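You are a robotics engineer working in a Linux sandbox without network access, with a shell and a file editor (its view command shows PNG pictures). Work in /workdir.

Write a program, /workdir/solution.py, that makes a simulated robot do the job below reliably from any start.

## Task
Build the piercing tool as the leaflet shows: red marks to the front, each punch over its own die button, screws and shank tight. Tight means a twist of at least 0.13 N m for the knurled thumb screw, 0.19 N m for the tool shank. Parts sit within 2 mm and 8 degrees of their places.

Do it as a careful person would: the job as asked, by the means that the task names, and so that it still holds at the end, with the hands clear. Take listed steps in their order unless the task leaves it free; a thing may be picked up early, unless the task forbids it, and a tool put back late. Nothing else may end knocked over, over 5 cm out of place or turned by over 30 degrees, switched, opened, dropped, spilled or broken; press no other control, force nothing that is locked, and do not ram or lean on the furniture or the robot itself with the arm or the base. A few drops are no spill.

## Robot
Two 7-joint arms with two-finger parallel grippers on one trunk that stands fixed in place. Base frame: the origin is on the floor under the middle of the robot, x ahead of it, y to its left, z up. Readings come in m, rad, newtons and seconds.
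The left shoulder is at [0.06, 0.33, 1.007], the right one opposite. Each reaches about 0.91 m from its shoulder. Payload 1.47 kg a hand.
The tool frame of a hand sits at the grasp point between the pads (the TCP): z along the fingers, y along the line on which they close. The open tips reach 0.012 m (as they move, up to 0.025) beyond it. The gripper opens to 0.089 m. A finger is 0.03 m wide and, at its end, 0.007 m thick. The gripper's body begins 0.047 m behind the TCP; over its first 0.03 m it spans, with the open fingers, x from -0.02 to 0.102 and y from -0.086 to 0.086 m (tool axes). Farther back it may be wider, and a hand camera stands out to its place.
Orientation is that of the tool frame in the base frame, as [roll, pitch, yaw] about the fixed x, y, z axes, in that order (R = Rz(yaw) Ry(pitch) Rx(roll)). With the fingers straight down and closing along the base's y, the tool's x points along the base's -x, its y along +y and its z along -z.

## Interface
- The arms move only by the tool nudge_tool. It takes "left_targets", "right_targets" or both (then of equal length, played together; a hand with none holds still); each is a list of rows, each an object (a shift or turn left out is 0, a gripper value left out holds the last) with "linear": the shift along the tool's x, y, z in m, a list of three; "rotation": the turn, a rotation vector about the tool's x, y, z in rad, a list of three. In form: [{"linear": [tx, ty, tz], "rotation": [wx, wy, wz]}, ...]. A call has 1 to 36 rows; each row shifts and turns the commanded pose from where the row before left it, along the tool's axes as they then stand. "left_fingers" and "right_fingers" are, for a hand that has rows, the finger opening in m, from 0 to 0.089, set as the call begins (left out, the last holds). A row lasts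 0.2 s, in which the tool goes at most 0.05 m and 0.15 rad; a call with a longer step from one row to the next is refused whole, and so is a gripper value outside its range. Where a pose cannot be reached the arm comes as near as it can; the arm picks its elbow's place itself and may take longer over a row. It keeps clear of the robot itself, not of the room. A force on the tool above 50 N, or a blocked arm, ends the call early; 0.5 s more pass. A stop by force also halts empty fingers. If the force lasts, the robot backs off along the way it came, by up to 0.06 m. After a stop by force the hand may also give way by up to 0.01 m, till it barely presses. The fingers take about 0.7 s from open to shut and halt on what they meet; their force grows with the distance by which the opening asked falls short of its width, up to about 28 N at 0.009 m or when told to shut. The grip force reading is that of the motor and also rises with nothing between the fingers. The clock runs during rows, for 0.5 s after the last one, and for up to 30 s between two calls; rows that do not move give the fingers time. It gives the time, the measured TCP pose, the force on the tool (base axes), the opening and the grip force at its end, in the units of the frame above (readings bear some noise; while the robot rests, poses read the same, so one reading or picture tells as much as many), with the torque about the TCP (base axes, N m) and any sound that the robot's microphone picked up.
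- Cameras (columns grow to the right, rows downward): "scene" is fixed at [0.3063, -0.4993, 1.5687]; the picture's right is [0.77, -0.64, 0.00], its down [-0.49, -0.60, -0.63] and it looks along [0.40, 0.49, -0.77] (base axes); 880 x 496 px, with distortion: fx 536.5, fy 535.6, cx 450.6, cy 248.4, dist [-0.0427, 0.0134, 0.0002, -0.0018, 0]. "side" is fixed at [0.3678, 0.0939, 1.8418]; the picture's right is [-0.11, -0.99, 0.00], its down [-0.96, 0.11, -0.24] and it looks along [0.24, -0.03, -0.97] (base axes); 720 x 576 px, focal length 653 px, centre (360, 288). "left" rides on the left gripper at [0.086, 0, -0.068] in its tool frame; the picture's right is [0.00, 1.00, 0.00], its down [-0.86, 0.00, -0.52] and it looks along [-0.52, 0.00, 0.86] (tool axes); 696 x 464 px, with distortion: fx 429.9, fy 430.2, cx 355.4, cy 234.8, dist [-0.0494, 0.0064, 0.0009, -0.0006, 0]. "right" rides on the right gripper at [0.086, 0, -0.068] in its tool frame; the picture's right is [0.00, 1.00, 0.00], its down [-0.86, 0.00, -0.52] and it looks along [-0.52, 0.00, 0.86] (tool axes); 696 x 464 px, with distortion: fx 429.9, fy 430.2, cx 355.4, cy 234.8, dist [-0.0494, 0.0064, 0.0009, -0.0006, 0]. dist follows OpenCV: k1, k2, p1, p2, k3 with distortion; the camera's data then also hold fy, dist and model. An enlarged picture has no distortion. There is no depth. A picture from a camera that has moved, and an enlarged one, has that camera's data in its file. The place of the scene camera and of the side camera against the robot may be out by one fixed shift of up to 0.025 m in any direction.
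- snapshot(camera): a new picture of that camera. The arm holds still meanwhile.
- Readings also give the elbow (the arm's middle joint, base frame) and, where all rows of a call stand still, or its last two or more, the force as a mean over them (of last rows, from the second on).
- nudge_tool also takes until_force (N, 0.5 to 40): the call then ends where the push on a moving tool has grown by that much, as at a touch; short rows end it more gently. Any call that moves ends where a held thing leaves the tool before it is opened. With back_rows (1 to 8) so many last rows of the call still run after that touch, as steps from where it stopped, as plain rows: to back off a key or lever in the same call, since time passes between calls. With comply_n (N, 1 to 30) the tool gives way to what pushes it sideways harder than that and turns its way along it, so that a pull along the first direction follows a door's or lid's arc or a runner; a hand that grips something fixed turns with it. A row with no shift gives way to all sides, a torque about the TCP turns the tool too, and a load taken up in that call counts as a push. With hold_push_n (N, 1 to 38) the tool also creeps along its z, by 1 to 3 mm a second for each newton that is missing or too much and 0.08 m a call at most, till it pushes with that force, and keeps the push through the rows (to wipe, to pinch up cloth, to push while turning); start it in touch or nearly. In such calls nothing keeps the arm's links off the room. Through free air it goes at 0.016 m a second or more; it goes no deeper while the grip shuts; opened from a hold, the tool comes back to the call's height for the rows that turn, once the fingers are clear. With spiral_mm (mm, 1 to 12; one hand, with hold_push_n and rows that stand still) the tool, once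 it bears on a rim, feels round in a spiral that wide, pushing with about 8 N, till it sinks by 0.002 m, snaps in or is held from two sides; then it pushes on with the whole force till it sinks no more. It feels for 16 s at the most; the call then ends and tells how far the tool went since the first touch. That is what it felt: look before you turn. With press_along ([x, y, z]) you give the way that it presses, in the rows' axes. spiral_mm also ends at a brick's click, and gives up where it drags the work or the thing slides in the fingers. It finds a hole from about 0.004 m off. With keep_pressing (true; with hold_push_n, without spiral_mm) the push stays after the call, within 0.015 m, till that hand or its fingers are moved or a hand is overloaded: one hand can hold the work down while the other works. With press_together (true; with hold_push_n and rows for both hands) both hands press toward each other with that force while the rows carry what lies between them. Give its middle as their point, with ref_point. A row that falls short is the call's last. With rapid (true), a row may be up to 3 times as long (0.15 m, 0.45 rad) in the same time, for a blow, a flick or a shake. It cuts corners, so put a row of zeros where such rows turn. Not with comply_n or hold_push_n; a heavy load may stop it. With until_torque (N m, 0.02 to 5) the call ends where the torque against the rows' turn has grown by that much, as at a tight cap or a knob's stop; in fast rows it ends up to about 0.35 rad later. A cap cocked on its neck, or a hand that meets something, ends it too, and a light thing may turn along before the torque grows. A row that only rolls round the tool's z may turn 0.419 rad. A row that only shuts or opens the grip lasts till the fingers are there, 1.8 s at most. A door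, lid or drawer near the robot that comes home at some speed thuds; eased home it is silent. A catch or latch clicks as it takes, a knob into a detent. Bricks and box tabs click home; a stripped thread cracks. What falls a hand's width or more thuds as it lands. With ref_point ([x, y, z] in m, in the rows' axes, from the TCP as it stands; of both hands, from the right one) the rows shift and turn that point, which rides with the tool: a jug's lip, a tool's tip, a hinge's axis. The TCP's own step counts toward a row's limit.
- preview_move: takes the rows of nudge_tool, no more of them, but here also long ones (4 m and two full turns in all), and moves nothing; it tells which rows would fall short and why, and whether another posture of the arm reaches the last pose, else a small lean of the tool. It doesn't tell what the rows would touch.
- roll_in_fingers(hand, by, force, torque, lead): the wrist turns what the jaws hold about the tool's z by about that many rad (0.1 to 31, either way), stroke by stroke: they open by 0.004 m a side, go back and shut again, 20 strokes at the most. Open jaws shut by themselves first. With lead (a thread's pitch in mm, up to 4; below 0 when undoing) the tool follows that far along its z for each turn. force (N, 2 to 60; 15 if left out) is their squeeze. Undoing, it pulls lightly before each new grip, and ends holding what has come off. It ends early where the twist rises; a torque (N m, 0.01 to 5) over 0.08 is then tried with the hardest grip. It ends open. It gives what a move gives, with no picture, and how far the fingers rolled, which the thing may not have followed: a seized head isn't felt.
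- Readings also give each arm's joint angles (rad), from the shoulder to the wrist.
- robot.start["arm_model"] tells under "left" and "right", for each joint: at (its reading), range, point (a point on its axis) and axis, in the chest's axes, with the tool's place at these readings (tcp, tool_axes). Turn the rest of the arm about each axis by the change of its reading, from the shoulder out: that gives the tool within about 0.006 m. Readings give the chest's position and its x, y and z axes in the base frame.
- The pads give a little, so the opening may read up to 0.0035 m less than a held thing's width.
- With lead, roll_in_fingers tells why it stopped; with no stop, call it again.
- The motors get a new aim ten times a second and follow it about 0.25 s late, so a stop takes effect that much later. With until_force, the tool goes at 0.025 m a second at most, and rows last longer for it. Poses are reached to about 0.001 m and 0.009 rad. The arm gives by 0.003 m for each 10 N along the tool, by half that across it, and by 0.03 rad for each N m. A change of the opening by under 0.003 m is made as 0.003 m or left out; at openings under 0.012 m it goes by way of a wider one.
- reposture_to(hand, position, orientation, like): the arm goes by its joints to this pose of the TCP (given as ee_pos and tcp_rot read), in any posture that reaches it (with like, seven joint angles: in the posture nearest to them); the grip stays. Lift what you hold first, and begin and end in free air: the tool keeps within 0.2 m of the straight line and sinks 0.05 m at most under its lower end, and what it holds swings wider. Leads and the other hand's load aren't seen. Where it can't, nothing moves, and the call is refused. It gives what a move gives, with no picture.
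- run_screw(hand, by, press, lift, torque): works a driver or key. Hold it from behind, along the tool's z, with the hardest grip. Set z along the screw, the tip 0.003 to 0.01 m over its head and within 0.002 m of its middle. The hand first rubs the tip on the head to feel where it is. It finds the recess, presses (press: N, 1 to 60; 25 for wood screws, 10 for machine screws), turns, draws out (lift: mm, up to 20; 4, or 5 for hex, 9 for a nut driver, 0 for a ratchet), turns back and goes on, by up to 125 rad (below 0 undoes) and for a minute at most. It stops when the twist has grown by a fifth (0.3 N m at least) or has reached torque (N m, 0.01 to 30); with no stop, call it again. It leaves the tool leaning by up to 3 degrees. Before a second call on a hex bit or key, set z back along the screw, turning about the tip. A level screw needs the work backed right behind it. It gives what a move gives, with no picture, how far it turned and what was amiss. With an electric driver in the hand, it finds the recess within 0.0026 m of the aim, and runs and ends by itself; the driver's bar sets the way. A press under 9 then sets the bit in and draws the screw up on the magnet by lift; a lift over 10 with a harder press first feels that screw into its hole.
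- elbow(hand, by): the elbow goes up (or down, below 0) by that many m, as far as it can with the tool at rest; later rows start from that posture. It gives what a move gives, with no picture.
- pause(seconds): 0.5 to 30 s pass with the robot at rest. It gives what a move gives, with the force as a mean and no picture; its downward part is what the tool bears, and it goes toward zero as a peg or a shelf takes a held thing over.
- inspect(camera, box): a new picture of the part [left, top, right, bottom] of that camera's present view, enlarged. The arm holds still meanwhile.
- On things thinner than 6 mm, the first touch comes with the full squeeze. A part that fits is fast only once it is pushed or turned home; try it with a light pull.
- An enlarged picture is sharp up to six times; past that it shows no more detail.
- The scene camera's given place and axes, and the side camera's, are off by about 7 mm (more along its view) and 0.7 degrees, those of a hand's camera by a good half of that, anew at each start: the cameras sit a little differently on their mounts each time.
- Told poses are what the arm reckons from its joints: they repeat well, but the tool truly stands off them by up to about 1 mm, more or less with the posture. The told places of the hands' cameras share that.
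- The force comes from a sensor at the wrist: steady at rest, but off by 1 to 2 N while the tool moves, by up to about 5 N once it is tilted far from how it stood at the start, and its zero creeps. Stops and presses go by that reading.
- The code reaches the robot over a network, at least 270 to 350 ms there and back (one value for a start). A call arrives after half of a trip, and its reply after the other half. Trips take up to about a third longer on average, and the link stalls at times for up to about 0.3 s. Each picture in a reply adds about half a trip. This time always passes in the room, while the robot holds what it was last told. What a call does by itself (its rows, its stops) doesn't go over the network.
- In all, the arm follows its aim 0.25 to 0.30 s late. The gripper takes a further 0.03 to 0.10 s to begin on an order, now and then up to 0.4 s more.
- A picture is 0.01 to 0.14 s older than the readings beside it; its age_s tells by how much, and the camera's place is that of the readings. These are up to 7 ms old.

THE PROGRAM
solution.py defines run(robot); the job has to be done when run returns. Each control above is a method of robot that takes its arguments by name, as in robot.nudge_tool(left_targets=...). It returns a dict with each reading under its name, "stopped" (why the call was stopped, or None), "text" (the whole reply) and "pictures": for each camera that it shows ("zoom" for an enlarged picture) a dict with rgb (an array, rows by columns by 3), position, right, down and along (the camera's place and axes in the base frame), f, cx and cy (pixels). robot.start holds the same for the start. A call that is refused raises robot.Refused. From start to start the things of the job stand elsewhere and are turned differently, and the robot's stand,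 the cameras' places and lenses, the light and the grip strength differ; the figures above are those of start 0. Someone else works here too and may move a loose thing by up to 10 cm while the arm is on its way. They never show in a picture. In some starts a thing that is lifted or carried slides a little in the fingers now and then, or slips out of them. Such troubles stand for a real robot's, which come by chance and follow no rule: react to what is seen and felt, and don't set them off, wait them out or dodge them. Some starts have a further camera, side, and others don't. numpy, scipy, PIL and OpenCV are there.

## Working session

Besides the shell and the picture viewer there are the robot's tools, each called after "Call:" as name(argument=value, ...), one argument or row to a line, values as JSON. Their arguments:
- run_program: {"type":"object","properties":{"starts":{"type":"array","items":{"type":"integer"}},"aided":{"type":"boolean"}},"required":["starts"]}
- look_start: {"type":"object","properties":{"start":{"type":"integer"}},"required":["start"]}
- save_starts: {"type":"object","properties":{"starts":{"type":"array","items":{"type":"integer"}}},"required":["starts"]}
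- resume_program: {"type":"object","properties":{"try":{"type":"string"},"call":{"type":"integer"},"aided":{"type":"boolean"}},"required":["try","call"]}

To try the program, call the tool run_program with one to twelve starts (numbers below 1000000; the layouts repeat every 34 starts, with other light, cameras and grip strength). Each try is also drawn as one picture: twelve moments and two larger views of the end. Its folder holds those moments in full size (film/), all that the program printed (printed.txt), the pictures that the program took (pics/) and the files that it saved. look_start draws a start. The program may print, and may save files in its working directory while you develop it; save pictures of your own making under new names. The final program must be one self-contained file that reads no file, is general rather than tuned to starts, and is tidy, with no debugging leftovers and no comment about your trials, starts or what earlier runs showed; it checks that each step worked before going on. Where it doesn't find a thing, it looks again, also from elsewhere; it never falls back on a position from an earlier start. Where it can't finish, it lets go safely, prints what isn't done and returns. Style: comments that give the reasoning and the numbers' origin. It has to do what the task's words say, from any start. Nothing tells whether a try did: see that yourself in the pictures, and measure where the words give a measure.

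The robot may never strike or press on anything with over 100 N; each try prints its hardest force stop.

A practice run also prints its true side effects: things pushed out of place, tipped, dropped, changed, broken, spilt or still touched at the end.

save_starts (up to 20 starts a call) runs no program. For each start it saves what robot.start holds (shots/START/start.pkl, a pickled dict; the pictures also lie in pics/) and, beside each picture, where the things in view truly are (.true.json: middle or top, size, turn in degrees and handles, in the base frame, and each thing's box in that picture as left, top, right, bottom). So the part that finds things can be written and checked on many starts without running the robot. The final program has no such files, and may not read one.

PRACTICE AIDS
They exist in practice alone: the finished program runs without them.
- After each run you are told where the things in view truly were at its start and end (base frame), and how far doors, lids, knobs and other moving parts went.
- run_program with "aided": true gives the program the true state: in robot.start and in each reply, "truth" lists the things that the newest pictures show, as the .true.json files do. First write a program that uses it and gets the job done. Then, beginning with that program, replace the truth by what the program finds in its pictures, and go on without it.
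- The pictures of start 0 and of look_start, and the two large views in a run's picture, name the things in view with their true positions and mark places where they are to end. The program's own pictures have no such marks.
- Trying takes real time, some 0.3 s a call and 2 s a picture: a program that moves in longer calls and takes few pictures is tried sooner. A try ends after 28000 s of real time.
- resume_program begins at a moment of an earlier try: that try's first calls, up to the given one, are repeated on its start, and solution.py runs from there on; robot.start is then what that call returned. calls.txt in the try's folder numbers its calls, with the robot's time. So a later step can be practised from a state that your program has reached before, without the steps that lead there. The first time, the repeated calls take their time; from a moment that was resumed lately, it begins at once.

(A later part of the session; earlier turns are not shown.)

```bash
cd /workdir; cat src/g_plans.py
```

```text
# ---------------------------------------------------------------- planning
# On each side, the fingers come down past a part with this much room, and let go by that much.
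ROOM, RELEASE = 4 * MM, 2.5 * MM
# The cost of a hand that clears its surroundings sideways by no more than so many mm.
TIGHTNESS = {7: 0, 4: 0.5, 2: 2, 1: 6}
# A part is set down on the way if that saves more than this.
DETOUR = 6
# How far a part may slide down in the fingers and still be held.
SLIDE = 20 * MM
# The turn that finishes a threaded part; no stroke is shorter.
LAST_STROKE = 45 * DEG
# For pushing: the shut hand, its fingertips, and the axes that it may have.
SHUT_HAND = hand_points(0)
FINGERTIPS = np.vstack([solid.surface(3 * MM) for solid in finger_solids(0)[:6]])
POKING = leaning(AZIMUTHS[::3, None], np.array([-35, -20, 0, 20, 35, 45, 53]) * DEG).reshape(-1, 3, 3)
# For getting at a fallen part: any axes, with the line on which the fingers close aslant if need be.
ATTITUDES = np.array([turn(heading * DEG * EZ) @ turn(slant * DEG * EX) @ leaning(0., lean * DEG)
                      for heading in range(0, 360, 12) for slant in (0, -11, 11, -22, 22)
                      for lean in (-30, -15, 0, 10, 20, 30, 40, 50, 58)])

# tool: the hand's pose in the part's frame. drop: how far above the place the hand has to stop.
Carry = namedtuple('Carry', 'cost arm tool width place drop')
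# The same, by a grip that is only good for laying the part down again.
Fetch = namedtuple('Fetch', Carry._fields)
# way: the hand's motion in the room, step by step. end: where that should leave the part.
Push = namedtuple('Push', 'cost arm tool gap way end')
# The same, with the fingertips bearing down on the part.
Drag = namedtuple('Drag', Push._fields)
Stroke = namedtuple('Stroke', 'cost arm tool width angle')


def cheapest(plans):
    return min((plan for plan in plans if np.isfinite(plan.cost)), key=lambda plan: plan.cost, default=None)


def strain(arm, tools, rise=0.1):
    """The cost of tool poses for an arm's last joint, for its reach there and that much higher, and for the fence."""
    spare = np.minimum(arm.spare_reach(tools), arm.spare_reach(shifted(tools, EZ * rise)))
    twist, room = np.abs(arm.twist(tools)), arm.fence_room(tools)
    cost = (np.maximum(35 * MM - np.array([spare, room]), 0) ** 2).sum(0) / (14 * MM) ** 2 + (twist / (100 * DEG)) ** 4
    # What has been tried in vain is better done another way.
    for tried in arm.tried:
        cost = cost + 5 * ((np.linalg.norm(tools[..., :2, 3] - tried[:2, 3], axis=-1) < 15 * MM)
                           & (np.abs(tools[..., :3, :3] - tried[:3, :3]).max((-2, -1)) < 0.3))
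    return np.where((spare > 4 * MM) & (room > 0) & (twist < 158 * DEG) & (tools[..., 2, 2] < -0.4), cost, np.inf)


def rising(tools):
    """The way up, for each unit of height, that keeps the pads in their own planes and so clear of what they span."""
    across = tools[..., :3, 1]
    return (EZ - across[..., 2:] * across) / (1 - across[..., 2:] ** 2)


def crowding(relief, tools, points, allowed=0.0):
    """The cost of tool poses for want of room, and how far they must stay above their places."""
    costs, rises = np.full(len(tools), np.inf), np.zeros(len(tools))
    # A few of the points are enough to rule out most poses.
    left = np.flatnonzero(relief.rise(tools, points[::11], 1) <= allowed)
    for clearance, tightness in TIGHTNESS.items():
        rise = np.maximum(relief.rise(tools[left], points, clearance) + 0.9 * MM, 0)
        cost = np.where(rise <= allowed, tightness + rise / (6 * MM), np.inf)
        better = cost < costs[left]
        costs[left[better]], rises[left[better]] = cost[better], rise[better]
        left = left[costs[left] > tightness]
    return costs, rises


class Planner:
    """Ways to move one part, with all else as it stands.

    Costs come as arrays by arm, azimuth and grip. held: the grip that a hand has on it now.
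    choice: the grips to choose from, in place of the part's own.
    """

    def __init__(self, arms, scene, part, held=None, choice=None):
        self.arms, self.scene, self.part, self.relief = arms, scene, part, scene.relief(part)
        self.held, self.upright = held, tilt_of(part.frame) < 30 * DEG
        tools, widths, costs = zip(*choice or part.grips + part.side_grips * (not self.upright) + [held] * bool(held))
        self.tools = pose(axes=turn(np.outer(AZIMUTHS, EZ)))[:, None] @ np.array(tools)
        self.widths, self.costs = np.array(widths), np.transpose(costs)
        # Turning a part that fits several ways round is stepping through the azimuths. A punch
        # or a plate is kept the way round that it came, as long as that is known.
        price = 4 if (part.is_punch or part.is_plate) and not part.fallen else 0.2
        self.steps = {step: price * (step > 0) for step in range(0, ROUND, ROUND // part.turns)}

    def holding(self, frame, room=ROOM, drop=0.0, rise=None, every=1):
        """For the part at that pose: the costs of every so many grips, and how far it must stay above."""
        tools, suited = frame @ self.tools, np.isfinite(self.costs) & (np.arange(len(self.widths)) % every == 0)
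        costs, rises = np.full((2,) + suited.shape, np.inf), np.zeros(suited.shape)
        # Unless told otherwise, it has to be lifted over the pillars.
        rise = rise or self.scene.base.frame[2, 3] + (PILLAR_HEIGHT + 12) * MM + SLIDE - frame[2, 3]
        costs[:, suited] = [strain(arm, tools[suited], rise) for arm in self.arms]
        for width in np.unique(self.widths[np.isfinite(costs).any((0, 1))]):
            chosen = np.isfinite(costs).any(0) & (self.widths == width)
            crowded, rises[chosen] = crowding(self.relief, tools[chosen], hand_points(width, width + 2 * room), drop)
            costs[:, chosen] += crowded
        return costs, rises

    def any_turn(self, putting):
        return np.min([np.roll(putting, -step, 1) + price for step, price in self.steps.items()], 0)

    def carry(self, taking, place, putting, rises):
        """The best single grip, given the costs at both ends."""
        plans = []
        for step, price in self.steps.items():
            total = self.costs + taking + np.roll(putting, -step, 1) + price
            arm, row, column = np.unravel_index(total.argmin(), total.shape)
            turned = place._replace(frame=place.frame @ at_mm(yaw=AZIMUTHS[step]))
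            plans.append(Carry(total.min(), self.arms[arm], self.tools[row, column], self.widths[column],
                               turned, rises[(row + step) % ROUND, column]))
        return min(plans, key=lambda plan: plan.cost)

    def next_move(self, distrust):
        """The plan for the part's next move. distrust: the cost of seating it by the grip that it is held by."""
        seat = self.scene.seat_of(self.part)
        seating, rises = self.holding(seat.frame, RELEASE, seat.drop)
        # A punch is best let go with its tip in the stripper, which it enters by 7 mm; else it may hit the rim.
        seating += 3 * (rises > 6.5 * MM) * self.part.is_punch
        if self.held:
            taking = np.full(seating.shape, np.inf)
            taking[[bool(arm.load) for arm in self.arms], 0, -1] = 0
            seating[..., -1] += distrust
        else:
            taking = self.holding(self.part.frame)[0]
        plans = [self.carry(taking, seat, seating + (0 if self.is_read(self.part.frame) else np.inf), rises)]
        # No detour can do better than the cheapest grips at both ends.
        if plans[0].cost < min((self.costs + seating).min() + taking.min(), seating.min() + 3) + DETOUR:
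            return plans[0]
        places = list(self.resting_places())
        stops = [self.holding(place.frame, ROOM, place.drop) for place in places]
        # What is still to come after each stop, by way of two more stops at the most.
        rest = [DETOUR + np.where(rises > 0, np.inf, self.costs + costs + self.any_turn(seating)).min()
                if self.is_read(place.frame) else np.inf for place, (costs, rises) in zip(places, stops)]
        for _ in range(2):
            onward = np.min([self.any_turn(costs) + cost for (costs, _), cost in zip(stops, rest)], 0)
            rest = [min(cost, DETOUR + np.where(rises > 0, np.inf, self.costs + costs + onward).min())
                    for (costs, rises), cost in zip(stops, rest)]
        plans += [self.carry(taking, place, costs + min(cost, 100 if self.held else np.inf), rises)
                  for place, (costs, rises), cost in zip(places, stops, rest)]
        # A plate is pushed first, and a small part fetched into the open, if it is hard to take where it is.
        at_once = 2 * (self.costs + taking).min() if cheapest(plans) else np.inf
        if not self.held and at_once > 2.5 * DETOUR:
            plans = ([push for push in self.first_pushes() if push.cost < at_once] or plans if self.part.is_plate
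                     else plans + list(self.fetches(places, np.array(rest))))
        if self.held and cheapest(plans) is None:
            plans = list(self.last_resorts(taking))
        if cheapest(plans) is None:
            raise Trouble('no hand can get at it')
        return cheapest(plans)

    def is_read(self, frame):
        """Only a button's top shows well how it is turned, so it is stood up and looked at before it is put in."""
        return not self.part.shape.lines or tilt_of(frame) < 30 * DEG

    def resting_places(self):
        """Places to leave the part for a new grip: upright, and if need be on its side or as it lies."""
        part, postures = self.part, []
        # The pads may reach below a button that is turned over, and below a plate in a grip
        # that was not chosen for the table. Being squat, these bear a short drop.
        drop = 7 * MM * bool(part.shape.lines and not self.upright) + 12 * MM * bool(part.is_plate and self.held)
        if part.stands:
            yield from self.free_spots(pose(), np.arange(0, 360 / part.turns, 15 if part.is_plate else 30), drop)
        else:
            yield self.scene.tray_place(part)
        if part.shape.underside and not self.upright:
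            # A plate is turned over by way of either end; it may first have to be moved as it lies.
            for tilt, fall in ((90, 0), (-90, 0), (180, drop)):
                yield from self.free_spots(part.posture(tilt), range(0, 360, 30), fall)
        if not part.is_plate:
            postures = [] if self.upright else [part.grounded(part.frame[:3, :3])]
            if abs(part.frame[2, 2]) > 0.3 and (postures or self.held):
                postures += [part.posture(part.lies, roll) for roll in (90, 270)[:1 + bool(part.shape.lines)]]
        for posture in postures:
            yield from self.free_spots(posture, range(0, 360, 30), (10 if self.held else 4) * MM + drop)

    def last_resorts(self, taking):
        """Ways to set a held part on the table aslant, so that it topples: best from low down, away from the edge."""
        for lean in (-30, 0, 25, 50):
            posture = self.part.grounded(leaning(0., lean * DEG) @ self.held.tool[:3, :3].T)
            for place in self.free_spots(posture, range(0, 360, 30), 20 * MM):
                costs, rises = self.holding(place.frame, ROOM, place.drop)
                fall = carry(posture, self.part.shape.middle)[2] / (3 * MM) + 5 * (place.frame[0, 2] < 0)
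                yield self.carry(taking, place, costs + fall, rises)

    def free_spots(self, posture, yaws, drop):
        """Free, level places near the robot, on the table or for a plate on rails: a few for each yaw."""
        scene, part = self.scene, self.part
        flat = bool(part.is_plate and abs(posture[2, 2]) > 0.5)
        supports = [scene.rack, scene.things['stand']] * flat
        support = Relief([solid for thing in supports for solid in thing.solids], scene.table)
        others = scene.relief(part, *supports)
        points = np.unique(carry(posture, part.shape.skin) * [1, 1, 0], axis=0)
        # A part that can roll or topple is left well inside the table's edge.
        front, left = scene.base.frame[:2, 3] + [(10 if flat else 65) * MM - FRONT_EDGE, FENCE - 30 * MM]
        spots = np.array(list(product(np.arange(front, front + 0.2, 0.01), np.arange(left - 0.9, left, 0.01), [0])))
        for yaw in np.multiply(yaws, DEG):
            places = pose(spots, turn(yaw * EZ))
            corners = spots[:, None] + carry(at_mm(yaw=yaw) @ posture, part.shape.hull)
            places = places[(corners[..., 0].min(1) > front) & (corners[..., 1].max(1) < left)]
            places = places[others.rise(places, points, 12 if part.is_plate else 35) < scene.table + MM]
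            # It lies firmly if each of its outer quarters is borne at the same height.
            places[:, 2, 3] = support.rise(places, points, 4)
            for signs in product((-1, 1), repeat=2):
                quarter = (points[:, :2] * signs > 0.3 * points[:, :2].max(0)).all(1)
                places = places[support.rise(places, points[quarter], 0) > -MM] if flat else places
            # The nearest ones for the left arm, for both, and for the right.
            for y in (0.35, 0.2, 0.05, -0.25):
                if len(places):
                    place = places[np.linalg.norm(places[:, :2, 3] - [0.2, y], axis=1).argmin()]
                    places = places[np.linalg.norm(places[:, :3, 3] - place[:3, 3], axis=1) > 0.05]
                    yield Place(place @ posture, None, 0.0, drop)

    def pinches(self):
        """The best few ways to get hold of a small part at all: anywhere along it, askew or by its ends."""
        part, axis = self.part, self.part.frame[:3, 2]
        skin = carry(part.frame, np.vstack([solid.surface(4 * MM) for solid in part.shape.solids]))
        axes = ATTITUDES[np.isfinite([strain(arm, pose(part.middle, ATTITUDES)) for arm in self.arms]).any(0)]
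        ups = rising(axes)
        # The part as each hand has it, at the end of its way down and before.
        passing = np.hstack([(skin - part.middle - height * ups[:, None]) @ axes for height in (0, 7 * MM, 16 * MM)])
        # Askew, the pads have to turn it before they hold it.
        skew = np.arcsin(np.abs(axes[:, :, 1] @ axis))
        awkward = 3 * np.sin(2 * skew) ** 2 + skew + 6 * axes[:, 2, 1] ** 2 + 0.5 * (axes[:, 2, 0] < 0)
        found = []
        # A point of its axis is to lie within the pads, by a margin from their ends and from their sides.
        for along, margin, aside in product(np.array([-4, 0, 4] if part.shape.lines else [-19, -10, 0, 10, 19]) * MM,
                                            np.array([1.7, 2.6, 4, 6.5]) * MM, (-1, -0.5, 0, 0.5, 1)):
            point = along * axis @ axes
            x, z = point[:, 0] - aside * (15 * MM - margin), point[:, 2] + margin
            within = (np.abs(passing[..., 0] - x[:, None]) < 18 * MM) & (passing[..., 2] < z[:, None] + 3 * MM)
            low, high = (pick(passing[..., 1], axis=1, where=within, initial=limit)
                         for pick, limit in ((np.min, 1), (np.max, -1)))
            widths = np.clip(np.ceil((high - low) / (2 * MM) - 1.2) * 2 * MM, 6 * MM, 0.1)
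            places = np.stack([x, (low + high) / 2, z - tip_reach(widths)], 1)
            off_balance = abs(along - (skin.mean(0) - part.middle) @ axis)
            found.append((pose(part.middle + (axes @ places[..., None])[..., 0], axes), widths,
                          awkward + 8 * MM / margin + (off_balance / (18 * MM)) ** 2))
        tools, widths, costs = map(np.concatenate, zip(*found))
        costs = costs + np.array([strain(arm, tools) for arm in self.arms]) + np.where(widths < 0.075, 0, np.inf)
        for width in np.unique(widths[np.isfinite(costs).any(0)]):
            # The fingers reach farther as they close on a part that turns between them.
            points = hand_points(width + 2 * ROOM, width, min(width, 2 * part.shape.solids[0].half[0]))
            for height in (0, 25 * MM):
                chosen = np.isfinite(costs).any(0) & (widths == width)
                at = shifted(tools[chosen], height * rising(tools[chosen]))
                costs[:, chosen] += crowding(self.relief, at, points)[0] / (1 + 3 * (height > 0))
        best = np.column_stack(np.unravel_index(costs.argsort(None)[:30], costs.shape))
        return [(costs[arm, index], self.arms[arm], inverse(part.frame) @ tools[index], widths[index])
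                for arm, index in best if np.isfinite(costs[arm, index])]

    def fetches(self, places, rest):
        """Ways to bring a small part to one of these places, from each of which so much is still to do."""
        frames = np.array([place.frame for place in places])
        # Such a grip is too unsure to stand it up by; it is laid down as it lies, or else on its side.
        as_it_lies, on_its_side = frames[:, 2, :3] @ self.part.frame[2, :3] > 0.99, abs(frames[:, 2, 2]) < 0.3
        turning = np.select([as_it_lies, on_its_side], [0, 5], np.inf)
        rest = rest + np.where([place.guide is None for place in places], turning, np.inf)
        for cost, arm, tool, width in self.pinches():
            crowded, rises = crowding(self.relief, frames @ tool, hand_points(width + 2 * ROOM), 4 * MM)
            costs = cost + strain(arm, frames @ tool) + crowded + rest
            yield Fetch(costs.min(), arm, tool, width, places[costs.argmin()], rises[costs.argmin()])

    def pokes(self, frame, point, ahead):
        """The few best ways to stand the shut fingertips just outside a plate's side, at that point of its top edge."""
        tips = FINGERTIPS @ np.swapaxes(POKING, 1, 2)
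        tools = []
        for height in (self.scene.table + 3 * MM, point[2] - 4.5 * MM):
            rise = height - tips[..., 2].min(1)
            lead = np.where(tips[..., 2] + rise[:, None] < point[2] + 2 * MM, tips @ ahead, -np.inf).argmax(1)
            place = point - 5 * MM * ahead - tips[np.arange(len(tips)), lead]
            tools.append(pose(np.c_[place[:, :2], rise], POKING))
        tools = np.concatenate(tools)
        # A low, upright finger pushes best.
        costs = (np.array([strain(arm, tools) for arm in self.arms]) + 3 + 2 * tools[:, 2, 2]
                 + 2 * (np.arange(len(tools)) >= len(POKING)) + (tools[:, 2, 0] < 0))
        chosen = np.isfinite(costs).any(0)
        around = Relief([solid.moved(frame) for solid in self.part.shape.solids], 0.0)
        costs[:, chosen] += np.maximum(*[crowding(relief, tools[chosen], SHUT_HAND)[0]
                                         for relief in (self.relief, around)])
        best = np.column_stack(np.unravel_index(costs.argsort(None)[:4], costs.shape))
        return [(costs[arm, tool], self.arms[arm], tools[tool]) for arm, tool in best if np.isfinite(costs[arm, tool])]

    def pushes(self, frame):
        """Ways to slide a plate from that pose, with the shut fingertips against one of its sides.

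        Friction under it resists turning as if it acted at about 0.7 of the way to the
        corners. So a push at a point of the plate moves it along an arc.
        """
        body, table = self.part.shape.solids[0], self.scene.table
        points, floor = body.surface(6 * MM), on_floor(frame, table)
        sunk = max(self.relief.rise(frame, points, 0), 0)
        front, left = self.scene.base.frame[:2, 3] + [-0.17, FENCE - 60 * MM]
        front, left = min(front, frame[0, 3] - MM), max(left, frame[1, 3])
        for heading, share in product(np.arange(4) * 90 * DEG, (-0.75, -0.4, 0, 0.4, 0.75)):
            ahead, aside = turn(heading * EZ)[:, :2].T
            contact = (share * aside - ahead + 2 * EZ) * body.half
            pokes = self.pokes(frame, carry(frame, contact), floor[:3, :3] @ ahead)
            for force in [ahead + slant * aside for slant in (-0.25, 0, 0.25) if pokes]:
                spin = np.cross(contact, force)[2] / (0.7 * np.hypot(*body.half[:2])) ** 2
                scale = 10 * MM / np.linalg.norm(force + spin * np.cross(EZ, contact))
                step, frames = floor @ pose(scale * force, turn(scale * spin * EZ)) @ inverse(floor), [frame]
                while len(frames) < 14 and abs(len(frames) * scale * spin) < 70 * DEG:
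                    moved = step @ frames[-1]
                    # A leaning plate rides up on what it leans on; any higher step stops it.
                    rise = self.relief.rise(moved, points, 1) - sunk
                    if rise > 4.5 * MM or moved[0, 3] < front or moved[1, 3] > left:
                        break
                    frames.append(shifted(moved, EZ * max(rise, 0)))
                way = np.array([carry(moved, contact) - carry(frame, contact) for moved in frames]) * [1, 1, 0]
                way[1:] += 5 * MM * floor[:3, :3] @ ahead
                costs = []
                for cost, arm, tool in pokes:
                    hands = pose(tool[:3, 3] + way, tool[:3, :3])
                    costs.append(cost + np.maximum.accumulate(
                        strain(arm, hands) + crowding(self.relief, hands, SHUT_HAND)[0]))
                for count in range(2, len(frames), 2):
                    cost, (_, arm, tool) = min(zip(np.array(costs)[:, count], pokes), key=lambda pair: pair[0])
                    # Pushed off what it leans on, it falls flat.
                    flat = on_floor(frames[count], table)
                    end = flat if self.relief.rise(flat, points, 0) < MM else frames[count]
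                    # Riding up on the rack may drag that along.
                    cost = DETOUR + cost / 2 + 0.2 * count + (frames[count] - frame)[2, 3] / (2 * MM)
                    if np.isfinite(cost):
                        yield Push(cost, arm, inverse(frame) @ tool, 0, pose(way[1:count + 1]), end)

    def presses(self, frame):
        """Ways to stand both fingertips on a plate's top, as far apart as it allows: tools, gaps and costs by arm."""
        body = self.part.shape.solids[0]
        azimuths, leans, x, y = np.array([*product(AZIMUTHS, np.array([20, 35, 45, 53]) * DEG,
                                                   (-0.55, 0, 0.55), (-0.5, 0, 0.5))]).T
        axes, points = leaning(azimuths, leans), np.c_[x, y, x * 0 + 1] * body.half
        # The tips' outer edges stay 5 mm inside the outline.
        spread = ((body.half - np.abs(points) - 5 * MM) / (np.abs(axes[:, :, 1]) + 1e-9))[:, :2].min(1)
        gaps = np.minimum(np.floor((2 * spread - 12 * MM) / (15 * MM)) * 15 * MM, OPEN)
        corners = np.c_[x * 0 - 15.5 * MM, x * 0, tip_reach(gaps) + 1.5 * MM]
        tools = frame @ body.frame @ pose(points - (axes @ corners[..., None])[..., 0], axes)
        costs = np.array([strain(arm, tools) for arm in self.arms]) + np.where(gaps > 0, 0, np.inf)
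        stud = Relief([solid.moved(frame) for solid in self.part.shape.solids[1:]], 0.0)
        for gap in np.unique(gaps[np.isfinite(costs).any(0)]):
            chosen = np.isfinite(costs).any(0) & (gaps == gap)
            costs[:, chosen] += np.maximum(*[crowding(relief, tools[chosen], hand_points(gap))[0]
                                             for relief in (self.relief, stud)])
        chosen = np.isfinite(costs).any(0)
        return tools[chosen], gaps[chosen], costs[:, chosen]

    def drags(self, frame):
        """Ways to draw a plate over the table under the fingertips; unlike a push, that can also bring it nearer.

        The table holds it back at its corners. The tips have half as much hold again,
        but turn it by a shorter lever.
        """
        body, (tools, gaps, pressing) = self.part.shape.solids[0], self.presses(frame)
        points, radius = body.surface(6 * MM) + 3 * MM * EZ, np.hypot(*body.half[:2])
        front, left = self.scene.base.frame[:2, 3] + [-0.17, FENCE - 30 * MM]
        front, left = min(front, frame[0, 3] - MM), max(left, carry(frame, points)[:, 1].max() + MM)
        steps, motions = np.arange(1, 13)[:, None], [(0 * EX, -5 * DEG), (0 * EX, 5 * DEG)]
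        motions += product(turn(np.outer(AZIMUTHS[::3], EZ)) @ EX * 10 * MM, np.array([0, -2, 2, -5, 5]) * DEG)
        for shift, spin in motions * bool(len(tools)):
            ways = pose(frame[:3, 3] + steps * shift, turn(steps * spin * EZ)) @ pose(-frame[:3, 3])
            frames = ways @ frame
            inside = (frames[:, 0, 3] > front) & ((frames[:, 1, :3] @ points.T).max(1) + frames[:, 1, 3] < left)
            sliding = np.maximum.accumulate(crowding(self.relief, frames, points)[0] + np.where(inside, 0, np.inf))
            grip = (np.hypot(np.linalg.norm(shift), spin * radius ** 2 / (gaps / 2 + 3 * MM))
                    / np.hypot(np.linalg.norm(shift), spin * radius))
            hands = ways[:, None] @ tools
            costs = np.maximum.accumulate([[strain(arm, row, 30 * MM) for arm in self.arms] for row in hands])
            costs = np.maximum(costs, pressing) + np.where(grip < 1.5, 4 * grip, np.inf)
            for count in np.flatnonzero(np.isfinite(sliding + costs.min((1, 2))) & (steps[:, 0] % 2 == 0)):
                arm, best = np.unravel_index(costs[count].argmin(), pressing.shape)
                passing = crowding(self.relief, hands[:count + 1, best], hand_points(gaps[best]))[0].max()
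                cost = DETOUR + (costs[count].min() + passing) / 2 + sliding[count] + 0.1 * count
                if np.isfinite(cost):
                    yield Drag(cost, self.arms[arm], inverse(frame) @ tools[best], gaps[best], ways[:count + 1],
                               frames[count])

    def slides(self, frame):
        """A plate that lies flat on the table is dragged if that can be done, and any other is pushed."""
        if tilt_of(frame) > 45 * DEG:
            # Upside down it slides just the same; on end it would topple.
            flip = self.part.flips[0]
            return [plan._replace(tool=flip @ plan.tool, end=plan.end @ flip)
                    for plan in (self.slides(frame @ flip) if self.part.is_over else [])]
        flat = carry(frame, self.part.shape.solids[0].surface(np.inf))[:, 2].max() < self.scene.table + 17 * MM
        return flat and list(self.drags(frame)) or self.pushes(frame)

    def first_pushes(self):
        """Pushes that leave the plate where it can be taken, at once or after two more at the most."""
        grips = self.tools[np.isfinite(self.costs)][::5]

        def promise(chain):
            tools = chain[2] @ grips
            return chain[0] - 100 * max(np.minimum(arm.spare_reach(tools), arm.fence_room(tools)).max()
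                                        for arm in self.arms)
        # A chain is its cost, its first push and the pose that it ends at; of those that end alike, one is kept.
        chains, seen = [(0, None, self.part.frame)], set()
        for _ in range(3):
            longer = sorted(((cost + push.cost, first or push, push.end) for cost, first, frame in chains
                             for push in self.slides(frame)), key=lambda chain: -chain[0])
            cells = {tuple(np.rint([*chain[2][:2, 3] / (15 * MM), yaw_of(chain[2]) / (10 * DEG)])): chain
                     for chain in longer}
            chains = [chain for cell, chain in cells.items() if cell not in seen]
            seen.update(cells)
            plans = [first._replace(cost=DETOUR + cost + 2 * (self.costs + self.holding(frame, every=5)[0]).min())
                     for cost, first, frame in chains]
            if cheapest(plans):
                break
            chains = sorted(chains, key=promise)[:20]
        return plans

    def touch(self):
        """The arm, and its pose in the part's frame, that stand the shut fingertips' edge on the part's top."""
        axes = leaning(AZIMUTHS[3:16, None], np.arange(20, 55, 5) * DEG)
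        tools = pose(2 * self.part.shape.middle * EZ - axes @ [-15.5 * MM, 0, tip_reach(0) + 0.5 * MM], axes)
        poses = shifted(self.part.frame @ tools, EZ * 3 * MM).reshape(-1, 4, 4)
        # A hand that is there already is preferred. It needs room to turn a step either way.
        costs = [strain(arm, poses) + 3 * arm.parked + np.linalg.norm((poses - arm.aim)[:, :3, :3], axis=(1, 2))
                 for arm in self.arms] + crowding(self.relief, poses, SHUT_HAND)[0]
        costs = ndimage.maximum_filter1d(costs.reshape((2,) + axes.shape[:2]), 3, axis=1)
        arm, row, column = np.unravel_index(costs.argmin(), costs.shape)
        if np.isinf(costs.min()):
            raise Trouble('no hand has room to press it')
        return self.arms[arm], tools[row, column]

    def stroke(self, seat, shortest, longest=np.pi):
        """The best way to turn a part clockwise by an angle between these, right down in its seat."""
        steps = np.flatnonzero(AZIMUTHS < longest + DEG)
        costs = 0.5 * self.costs + self.holding(seat, rise=35 * MM)[0]
        # A stroke is as good as the worst of its poses, and short ones cost time.
        total = np.maximum.accumulate([np.roll(costs, step, 1) for step in steps])[1:]
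        total += 12 / AZIMUTHS[steps[1:], None, None, None]
        total[AZIMUTHS[steps[1:]] < shortest - DEG] = np.inf
        step, arm, row, column = np.unravel_index(total.argmin(), total.shape)
        return Stroke(total.min(), self.arms[arm], self.tools[row, column], self.widths[column], AZIMUTHS[step + 1])
```

```bash
cd /workdir; sed -n 1,350p src/h_job.py
```

```text
# ---------------------------------------------------------------- the job
# Spots on the table (m, ahead and left of the base) from whose pictures each arm maps its side.
MAP_SPOTS = {'left': [(-0.07, 0.35), (0.11, 0.35), (0.13, 0.07), (-0.08, 0.07)],
             'right': [(-0.07, -0.27), (0.11, -0.23), (0, -0.05)]}


def centred(in_hand, shape):
    """A part's pose in the hand once the pads have closed: between them, and upright to their line."""
    up, middle = in_hand[:3, 2], carry(in_hand, shape.middle)
    in_hand = turned_about(in_hand, middle, np.cross(up, unit(up * [1, 0, 1])))
    return shifted(in_hand, -EY * in_hand[1, 3])


def swing(part, stroke, start, end, pace=1.0):
    """Tool poses about a part's axis between two angles, clockwise from the start of a stroke."""
    angles = start + (end - start) * np.r_[eased(abs(end - start) / 0.145 / pace), 1]
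    return [part.frame @ at_mm(yaw=-angle) @ stroke.tool for angle in angles]


class Job:
    def __init__(self, robot):
        self.robot, self.scene = robot, Scene()
        self.arms = self.right, self.left = Arm(robot, 'right'), Arm(robot, 'left')
        # arm: the one at work. held: the part that it holds, and in_hand: that part's pose in its tool frame.
        self.arm, self.held, self.in_hand = self.right, None, None
        # How much has gone wrong with the present part.
        self.troubles = 0
        # Whether any plate has had to be pushed.
        self.pushed = False

    # ---- getting about

    def other(self, arm):
        return self.right if arm is self.left else self.left

    def hand_and_load(self, *gaps, slide=0.0):
        points = [hand_points(*gaps)]
        if self.held:
            points += [carry(self.in_hand, self.held.shape.skin - EZ * share * slide) for share in (0, 1)]
        return np.vstack(points)

    def travel(self, arm, goal, fingers=None):
        """Take a hand, and what it holds, over everything to a safe height above goal."""
        other, parking = self.other(arm), goal is arm.park
        if not other.parked and not parking:
            self.travel(other, other.park)
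        # There is room under a load for it to slide down in the fingers.
        points = self.hand_and_load(arm.gap, fingers or arm.gap, slide=SLIDE)
        skyline, self.arm = self.scene.skyline(self.held), arm
        rise = max(0, skyline.rise(goal, points, 12) + 12 * MM)
        goal = shifted(goal, EZ * rise)
        arm.tidy()
        path = arm.route(goal, skyline, points, rise)
        if path is None:
            # Sort the arm's posture out where there is room to swing, and set out from there.
            note('no route', arm.joints, fs(goal))
            roomy = pose([0.55, 0.22 * arm.side, 1.02], arm.aim[:3, :3])
            if not arm.parked:
                arm.follow(arm.route(roomy, skyline, points) or arm.path_over(roomy, skyline, points))
            with suppress(self.robot.Refused):
                arm.straighten()
            path = arm.route(goal, skyline, points, rise)
            if path is None:
                arm.tried.append(goal)
                raise Trouble(f'the {arm.name} hand has no way to get there')
        arm.parked = False
        # A small error in the aim's turn grows with the way, so a second move may be needed.
        if not arm.follow(path, fingers=fingers) and apart(arm.tool, goal)[0] > (20 if parking else 2) * MM:
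            arm.move(goal)
        if arm.stopped or apart(arm.tool, goal)[0] > (20 if parking else 4) * MM:
            raise Trouble(f'the {arm.name} hand did not get where it should ({arm.stopped})')
        arm.parked = parking

    def withdraw(self, arm, clear_of):
        """Draw an empty hand up along its pads, that far, and on till it is above everything."""
        clear = shifted(arm.aim, rising(arm.tool) * clear_of)
        high = shifted(clear, EZ * max(0, self.scene.skyline().rise(clear, hand_points(OPEN), 12) + 5 * MM))
        arm.follow(arm.path(arm.aim, clear, 0.5) + arm.path(clear, high) + [high])

    def view_from(self, arm, target, distance, swing=0, lean=31):
        """Point an empty hand's camera at target, or as near to it as the fence and the reach allow."""
        target = np.minimum(target, [np.inf, arm.fence - BULGE - 5 * MM, np.inf])
        for lean in range(lean, 80, 3):
            goal = arm.viewpoint(target, distance, swing * DEG, lean * DEG)
            if arm.spare_reach(goal) > 20 * MM:
                break
        self.travel(arm, goal, OPEN)

    # ---- taking stock

    def overlook(self, arm, spot):
        target = np.r_[spot, self.scene.table]
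        self.view_from(arm, target, 0.38, -arm.bearing(target) / DEG, 38 if spot[0] > 0.75 else 31)
        return arm.look()

    def survey(self):
        """Map the table with both hand cameras, and find out on the way just how these are mounted."""
        scene, maps, bases = self.scene, [], []
        for arm in self.arms:
            arm.straighten()
        # The base comes first, for it tells where the table lies.
        if not any(scene.find_base([shift_to_pads(self.overlook(self.right, (0.7, y)))])
                   for y in (0.03, 0.17, -0.11, 0.1, -0.25)):
            raise Trouble('the base was not found')
        for arm in self.arms:
            arm.fence = scene.base.frame[1, 3] + FENCE
            wide = [shift_to_pads(self.overlook(arm, scene.base.frame[:2, 3] + spot)) for spot in MAP_SPOTS[arm.name]]
            close = []
            for x, y, swing, lean in ((60, 0, 35, 31), (0, 25, 0, 55), (-60, 0, -30, 31), (0, -35, 0, 12)):
                target = carry(scene.base.frame, np.array([x * arm.side, y, 0]) * MM)
                self.view_from(arm, target, 0.27, swing * arm.side, lean)
                close.append(arm.look())
            arm.trim(wide + close)
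            scene.base.frame = calibrate(close + wide[-1:], scene.base.frame)
            maps.append(wide)
            bases.append(scene.base.frame)
        # Stretched out, the arms disagree about places by some mm; both are made to go by the mean.
        scene.base.frame = changed(bases[0], difference(*bases) / 2)
        for arm, base, wide in zip(self.arms, bases, maps):
            arm.align((scene.base.frame - base)[:3, 3], wide)
        scene.table, views = scene.base.frame[2, 3] - BASE_HEIGHT * MM, maps[0] + maps[1]
        scene.find_plates(views)
        scene.find_rack(views)
        scene.rack.seat = scene.rack.frame
        scene.find_tray(views)
        scene.find_fixtures(views)

    def map_plates(self):
        """Map the left side anew: a pushed plate may have dragged the rack along, and that other plates."""
        views = [self.overlook(self.left, self.scene.base.frame[:2, 3] + spot) for spot in MAP_SPOTS['left']]
        self.scene.find_plates(views)
        self.scene.find_rack(views)
        note('mapped', ds(self.scene.rack.seat, self.scene.rack.frame), *[fs(part.frame) for part in self.scene.parts if part.is_plate and not part.seated], view=views[1], shape=RACK, frame=self.scene.rack.frame)

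    def nearer_arm(self, spot):
        return min(self.arms, key=lambda arm: np.linalg.norm(spot[:2] - arm.shoulder[:2]) - 0.04 * (arm is self.arm))

    def find(self, part):
        """Look for a part: first where it was last known to be, then farther and farther from there."""
        scene, best = self.scene, Match(0.4, None)
        last = (scene.base if part.frame is None else part).middle[:2]
        if part.is_on_end:
            # From straight above it would be overlooked.
            best = max(best, self.make_sure(part, part.frame), key=lambda match: match.score)
        spots = scene.base.frame[:2, 3] + (MAP_SPOTS['left'] + MAP_SPOTS['right'] + [(-0.12, 0.42), (-0.12, -0.42)])
        for count, spot in enumerate([last] + sorted(spots, key=lambda spot: np.linalg.norm(spot - last))):
            for suspect in self.scan(part, spot):
                with suppress(Trouble):
                    best = max(best, self.make_sure(part, suspect), key=lambda match: match.score)
                if best.score > 0.65:
                    break
            # The longer the search, the less is asked of a find.
            if best.frame is not None and best.score > 0.55 - 0.02 * count:
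                break
        if best.frame is None:
            part.frame = None
            raise Trouble('it was not found')
        frame = scene.settled(part, best.frame)
        if part.is_plate and part.turns == 2 and part.frame is not None and apart(frame, part.frame)[1] > 90 * DEG:
            # It looks the same both ways round, and has more likely turned by the lesser angle.
            frame = frame @ at_mm(yaw=np.pi)
        note('found', round(best.score, 2), fs(frame))
        part.on_tray = part.on_tray and part.frame is not None and apart(frame, part.frame)[0] < 4 * MM
        part.fallen |= tilt_of(frame) > 30 * DEG and not part.is_plate
        part.frame = frame

    def scan(self, part, spot):
        """Look down on a spot, and enlarge what may be the part. Returns the two likeliest poses at the most."""
        scene, arm, closer = self.scene, self.nearer_arm(spot), []
        self.view_from(arm, np.r_[spot, scene.table], 0.33)
        view = arm.look()
        note('wide', spot, view=view)
        if part.on_tray:
            scene.find_tray([view])
        for suspect in islice(scene.suspects(view, part), 6):
            zoom = arm.look(carry(suspect, part.shape.hull), 25 * MM)
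            closer.append(scene.identify([zoom], part, suspect))
            note('suspect', round(closer[-1][0], 2), fs(closer[-1][1]), view=zoom, shape=part.shape, frame=closer[-1][1], hidden=scene.screens(part))
            if closer[-1].score > 0.78:
                break
        return [frame for score, frame in sorted(closer, key=lambda match: -match.score)[:2] if score > 0.42]

    def make_sure(self, part, suspect):
        """Look at a suspect closely from three places, to tell which way up and round it lies."""
        middle, views = carry(suspect, part.shape.middle), []
        arm = self.nearer_arm(middle)
        for aside, lean in ((-0.06, 31), (0.06, 31), (0, 55)):
            self.view_from(arm, middle + aside * EY, 0.25 if part.is_plate else 0.2, 0, lean)
            views.append(arm.look(carry(suspect, part.shape.hull), 18 * MM))
        match = self.scene.identify(views, part, suspect)
        if 0.2 < match.score < 0.72 and not part.is_plate:
            match = max(match, self.scene.identify_leaning(views, part, match.frame), key=lambda found: found.score)
        for view in views: note('sure', round(match.score, 2), fs(match.frame), view=view, shape=part.shape, frame=match.frame, hidden=self.scene.screens(part))
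        # A button scores about 0.1 more than the shiny pins, and so do the empty seats that look like it.
        return match._replace(score=match.score - 0.12 * bool(part.shape.lines))

    # ---- taking a part

    def rise_over(self, part, tool, gap):
        """How far a hand must rise from that pose to be well clear of the part."""
        top = carry(part.frame, part.shape.hull)[:, 2].max()
        return max(top - carry(tool, hand_points(gap))[:, 2].min(), 0) + 12 * MM

    def sight(self, part, arm, slack):
        """Measure a part that should be where it was last seen, to within slack."""
        hidden = self.scene.screens(part)
        view = arm.look(carry(part.frame, part.shape.hull), 12 * MM)
        doubt = (3 * MM,) * 3 + (2 * DEG,) * 3 if part.is_plate else (
            3 * MM, 3 * MM, 0.7 * MM, 0.3 * DEG, 0.3 * DEG, 2 * DEG)
        doubt = spread_about(part.frame, part.shape.middle, doubt)
        frame = fit([view], part.shape, part.frame, SEARCH[2:] + (0.2,), doubt, hidden).frame
        score = likeness([view], part.shape, frame, hidden, 0.1)
        note('seen', ds(part.frame, frame), round(score, 2), view=view, shape=part.shape, frame=frame, hidden=hidden)
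        if part.is_on_end and (score < 0.7 or apart(part.frame, frame)[0] > slack):
            # It may be edge on or below the picture; the fingers will tell whether it still stands where it was left.
            return
        # A part in plain view scores 0.7 to 0.9. After a search it is known to be there, however it is lit.
        if score < (0.25 if self.troubles else 0.45) or apart(part.frame, frame)[0] > slack:
            raise Trouble('it is not where it was')
        part.frame = frame

    def reach_for(self, part, arm, tool, gap):
        """Bring the open hand to that pose in the part's frame, with two looks on the way down."""
        self.travel(arm, part.frame @ tool, OPEN)
        self.sight(part, arm, 8 * MM)
        goal = part.frame @ tool
        rise = rising(goal) * self.rise_over(part, goal, gap)
        arm.set_fingers(gap)
        arm.move(shifted(goal, rise), 0.6)
        self.sight(part, arm, 5 * MM)
        goal = part.frame @ tool
        near = shifted(goal, 0.8 * rise)
        if arm.follow([near] + arm.path(near, goal) + [goal], until_force=8) and apart(arm.tool, goal)[0] > 3 * MM:
            raise Trouble('something is in the way of the fingers')
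        note('down', ds(goal, arm.tool), arm.force, arm.stopped and arm.stopped[:20])

    def grasp(self, part, plan):
        """Close the fingers on a part. Returns its pose in the tool's frame."""
        arm, askew = plan.arm, isinstance(plan, Fetch)
        # What lies is taken with the tips right down on the ground, which the plan clears by about 1 mm.
        sink = part.frame[2, :3] * 1.2 * MM * (tilt_of(part.frame) > 30 * DEG)
        arm.tried.append(part.frame @ plan.tool)
        self.reach_for(part, arm, shifted(plan.tool, -sink), plan.width + 2 * ROOM)
        in_hand = inverse(arm.tool) @ part.frame
        arm.set_fingers(0)
        note('shut', arm.force, arm.gap)
        if not (3 * MM < arm.gap < plan.width + 6 * MM if askew else abs(arm.gap - plan.width) < 2.5 * MM):
            part.ghosts += [part.middle] * (arm.gap < 3 * MM)
            raise Trouble('the fingers did not close on it as they should')
        return in_hand if askew else centred(in_hand, part.shape)

    def take(self, part, plan):
        self.in_hand = self.grasp(part, plan)
        plan.arm.load, self.held, part.on_tray = plan.arm.gap, part, False
        part.may_be_over = part.shape.underside is not None
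        if plan.arm.lift(25 * MM, until_force=25):
            raise Trouble('it is caught on something')

    def let_go(self, arm, frame, gap):
        """Open the fingers to that gap, leaving the part at frame, and draw the hand up."""
        part = self.held
        arm.load, self.held, part.frame = None, None, frame
        # Openings under 12 mm would go by way of a wider one.
        arm.set_fingers(max(gap, 13 * MM))
        self.withdraw(arm, self.rise_over(part, arm.tool, gap))

    def measure_held(self, arm, view):
        """Find the held part in a picture. It may have slid down between the pads, or swung about them."""
        part, hidden = self.held, self.scene.screens(self.held)
        was = view.tool @ self.in_hand
        pinch = carry(view.tool, EZ * (tip_reach(arm.gap) - 4 * MM))
        doubt = spread_in(self.in_hand, (1 * MM, 0.5 * MM, 1 * MM, 0.3 * DEG, 2 * DEG, 0.5 * DEG))

        def merit(found):
            """A change has to show plainly, all the more if it is not straight down."""
            shift = carry(found.frame, part.shape.middle) - carry(was, part.shape.middle)
            has_moved = np.linalg.norm(shift) > 1.7 * MM or apart(was, found.frame)[1] > 3 * DEG
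            return found.support - 0.07 * has_moved - min(40 * np.hypot(*shift[:2]), 0.1)
        starts = [(slide, 0, SEARCH[4:]) for slide in np.arange(0, SLIDE + 3 * MM, 3 * MM)]
        starts += product((0, 6 * MM, 12 * MM), np.array([0, -7, 7, -15, 15]) * DEG, [SEARCH[1:]])
        starts = [(shifted(turned_about(was, pinch, swing * view.tool[:3, 1]), -EZ * slide), blurs)
                  for slide, swing, blurs in starts]
        if part.is_plate and arm.gap < 15 * MM:
            # Held by its stud, the punch holder may also roll between the pads.
            doubt[5, 5] += (2 * DEG) ** 2
            starts += [(was @ at_mm(yaw=yaw * DEG), SEARCH[1:]) for yaw in (-4, 4, -8, 8, -13, 13)]
        fits = [fit([view], part.shape, start, blurs + (0.2,), doubt, hidden) for start, blurs in starts]
        found = max(fits, key=merit)
        note('held', ds(was, found.frame), round(found.support, 2), view=view, shape=part.shape, frame=found.frame, hidden=hidden)
        if found.support < 0.3:
            raise Trouble('it cannot be made out between the fingers')
        part.frame, self.in_hand = found.frame, inverse(view.tool) @ found.frame

    # ---- moving it to a better place

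    def set_down(self, part, plan):
        arm, place = plan.arm, plan.place.frame
        self.travel(arm, place @ inverse(self.in_hand))
        if not isinstance(plan, Fetch):
            with suppress(Trouble):
                self.measure_held(arm, arm.look(carry(arm.tool @ self.in_hand, part.shape.hull), 25 * MM))
        goal = place @ inverse(self.in_hand)
        arm.move(shifted(goal, EZ * 30 * MM), 0.6)
        end = plan.drop if plan.drop > 0.5 * MM else -5 * MM
        heights = [*np.arange(26 * MM, max(end, 8 * MM), -4 * MM), *np.arange(8 * MM, end, -MM), end, end]
        arm.follow([shifted(goal, EZ * height) for height in heights], until_force=10)
        rest = arm.tool @ self.in_hand
        note('set down', ds(place, rest), arm.force, arm.stopped and arm.stopped[:20])
        self.let_go(arm, shifted(rest, EZ * (place[2, 3] - rest[2, 3])), plan.width + 2 * ROOM)
        if rest[2, 3] > place[2, 3] + plan.drop + 4 * MM:
            raise Trouble('it came to rest on something')
        # A plate on end shows next to nothing from above; it is looked at on the way to the next grip.
        if (part.fallen or tilt_of(place) > DEG) and not part.is_on_end:
            self.find(part)

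    def push(self, part, plan):
        arm = plan.arm
        self.reach_for(part, arm, plan.tool, plan.gap)
        start, path = arm.aim, list(plan.way @ arm.aim)
        part.frame, self.pushed = plan.end, True
        if isinstance(plan, Drag):
            # The rows that stand still let the force build up; 15 N is three times the heaviest plate's weight.
            arm.follow([start] * 5 + path + path[-1:] * 2, hold_push_n=15, press_along=(-start[2, :3]).tolist())
            note('dragged', arm.force, arm.stopped, ds(path[-1], arm.tool), fs(plan.end))
            # The robot may take the plate for a load that it loses, and stop this move.
            arm.lift(15 * MM)
        else:
            arm.follow(path + path[-1:], until_force=25)
            note('pushed', arm.force, arm.stopped, fs(plan.end))
            # Back off before rising, so that the tips do not lift its edge.
            arm.move(shifted(arm.aim, 3 * MM * unit((path[-2] - path[-1])[:3, 3])), until_force=10)
        self.withdraw(arm, 30 * MM)
        self.map_plates()
        self.find(part)

    def put_rack_back(self):
        """Slide the empty rack back by one of its rails, if it is more than halfway to being out of place."""
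        rack = self.scene.rack
        for self.troubles in range(1, 5):
            self.map_plates()
            if np.all(apart(rack.frame, rack.seat) < (25 * MM, 15 * DEG)):
                return
            with suppress(Trouble, self.robot.Refused):
                planner = Planner(self.arms, self.scene, rack)
                plan = planner.carry(planner.holding(rack.frame)[0], Place(rack.seat, None, 0, 0),
                                     *planner.holding(rack.seat))
                note('rack', desc(plan, rack))
                if np.isfinite(plan.cost):
```

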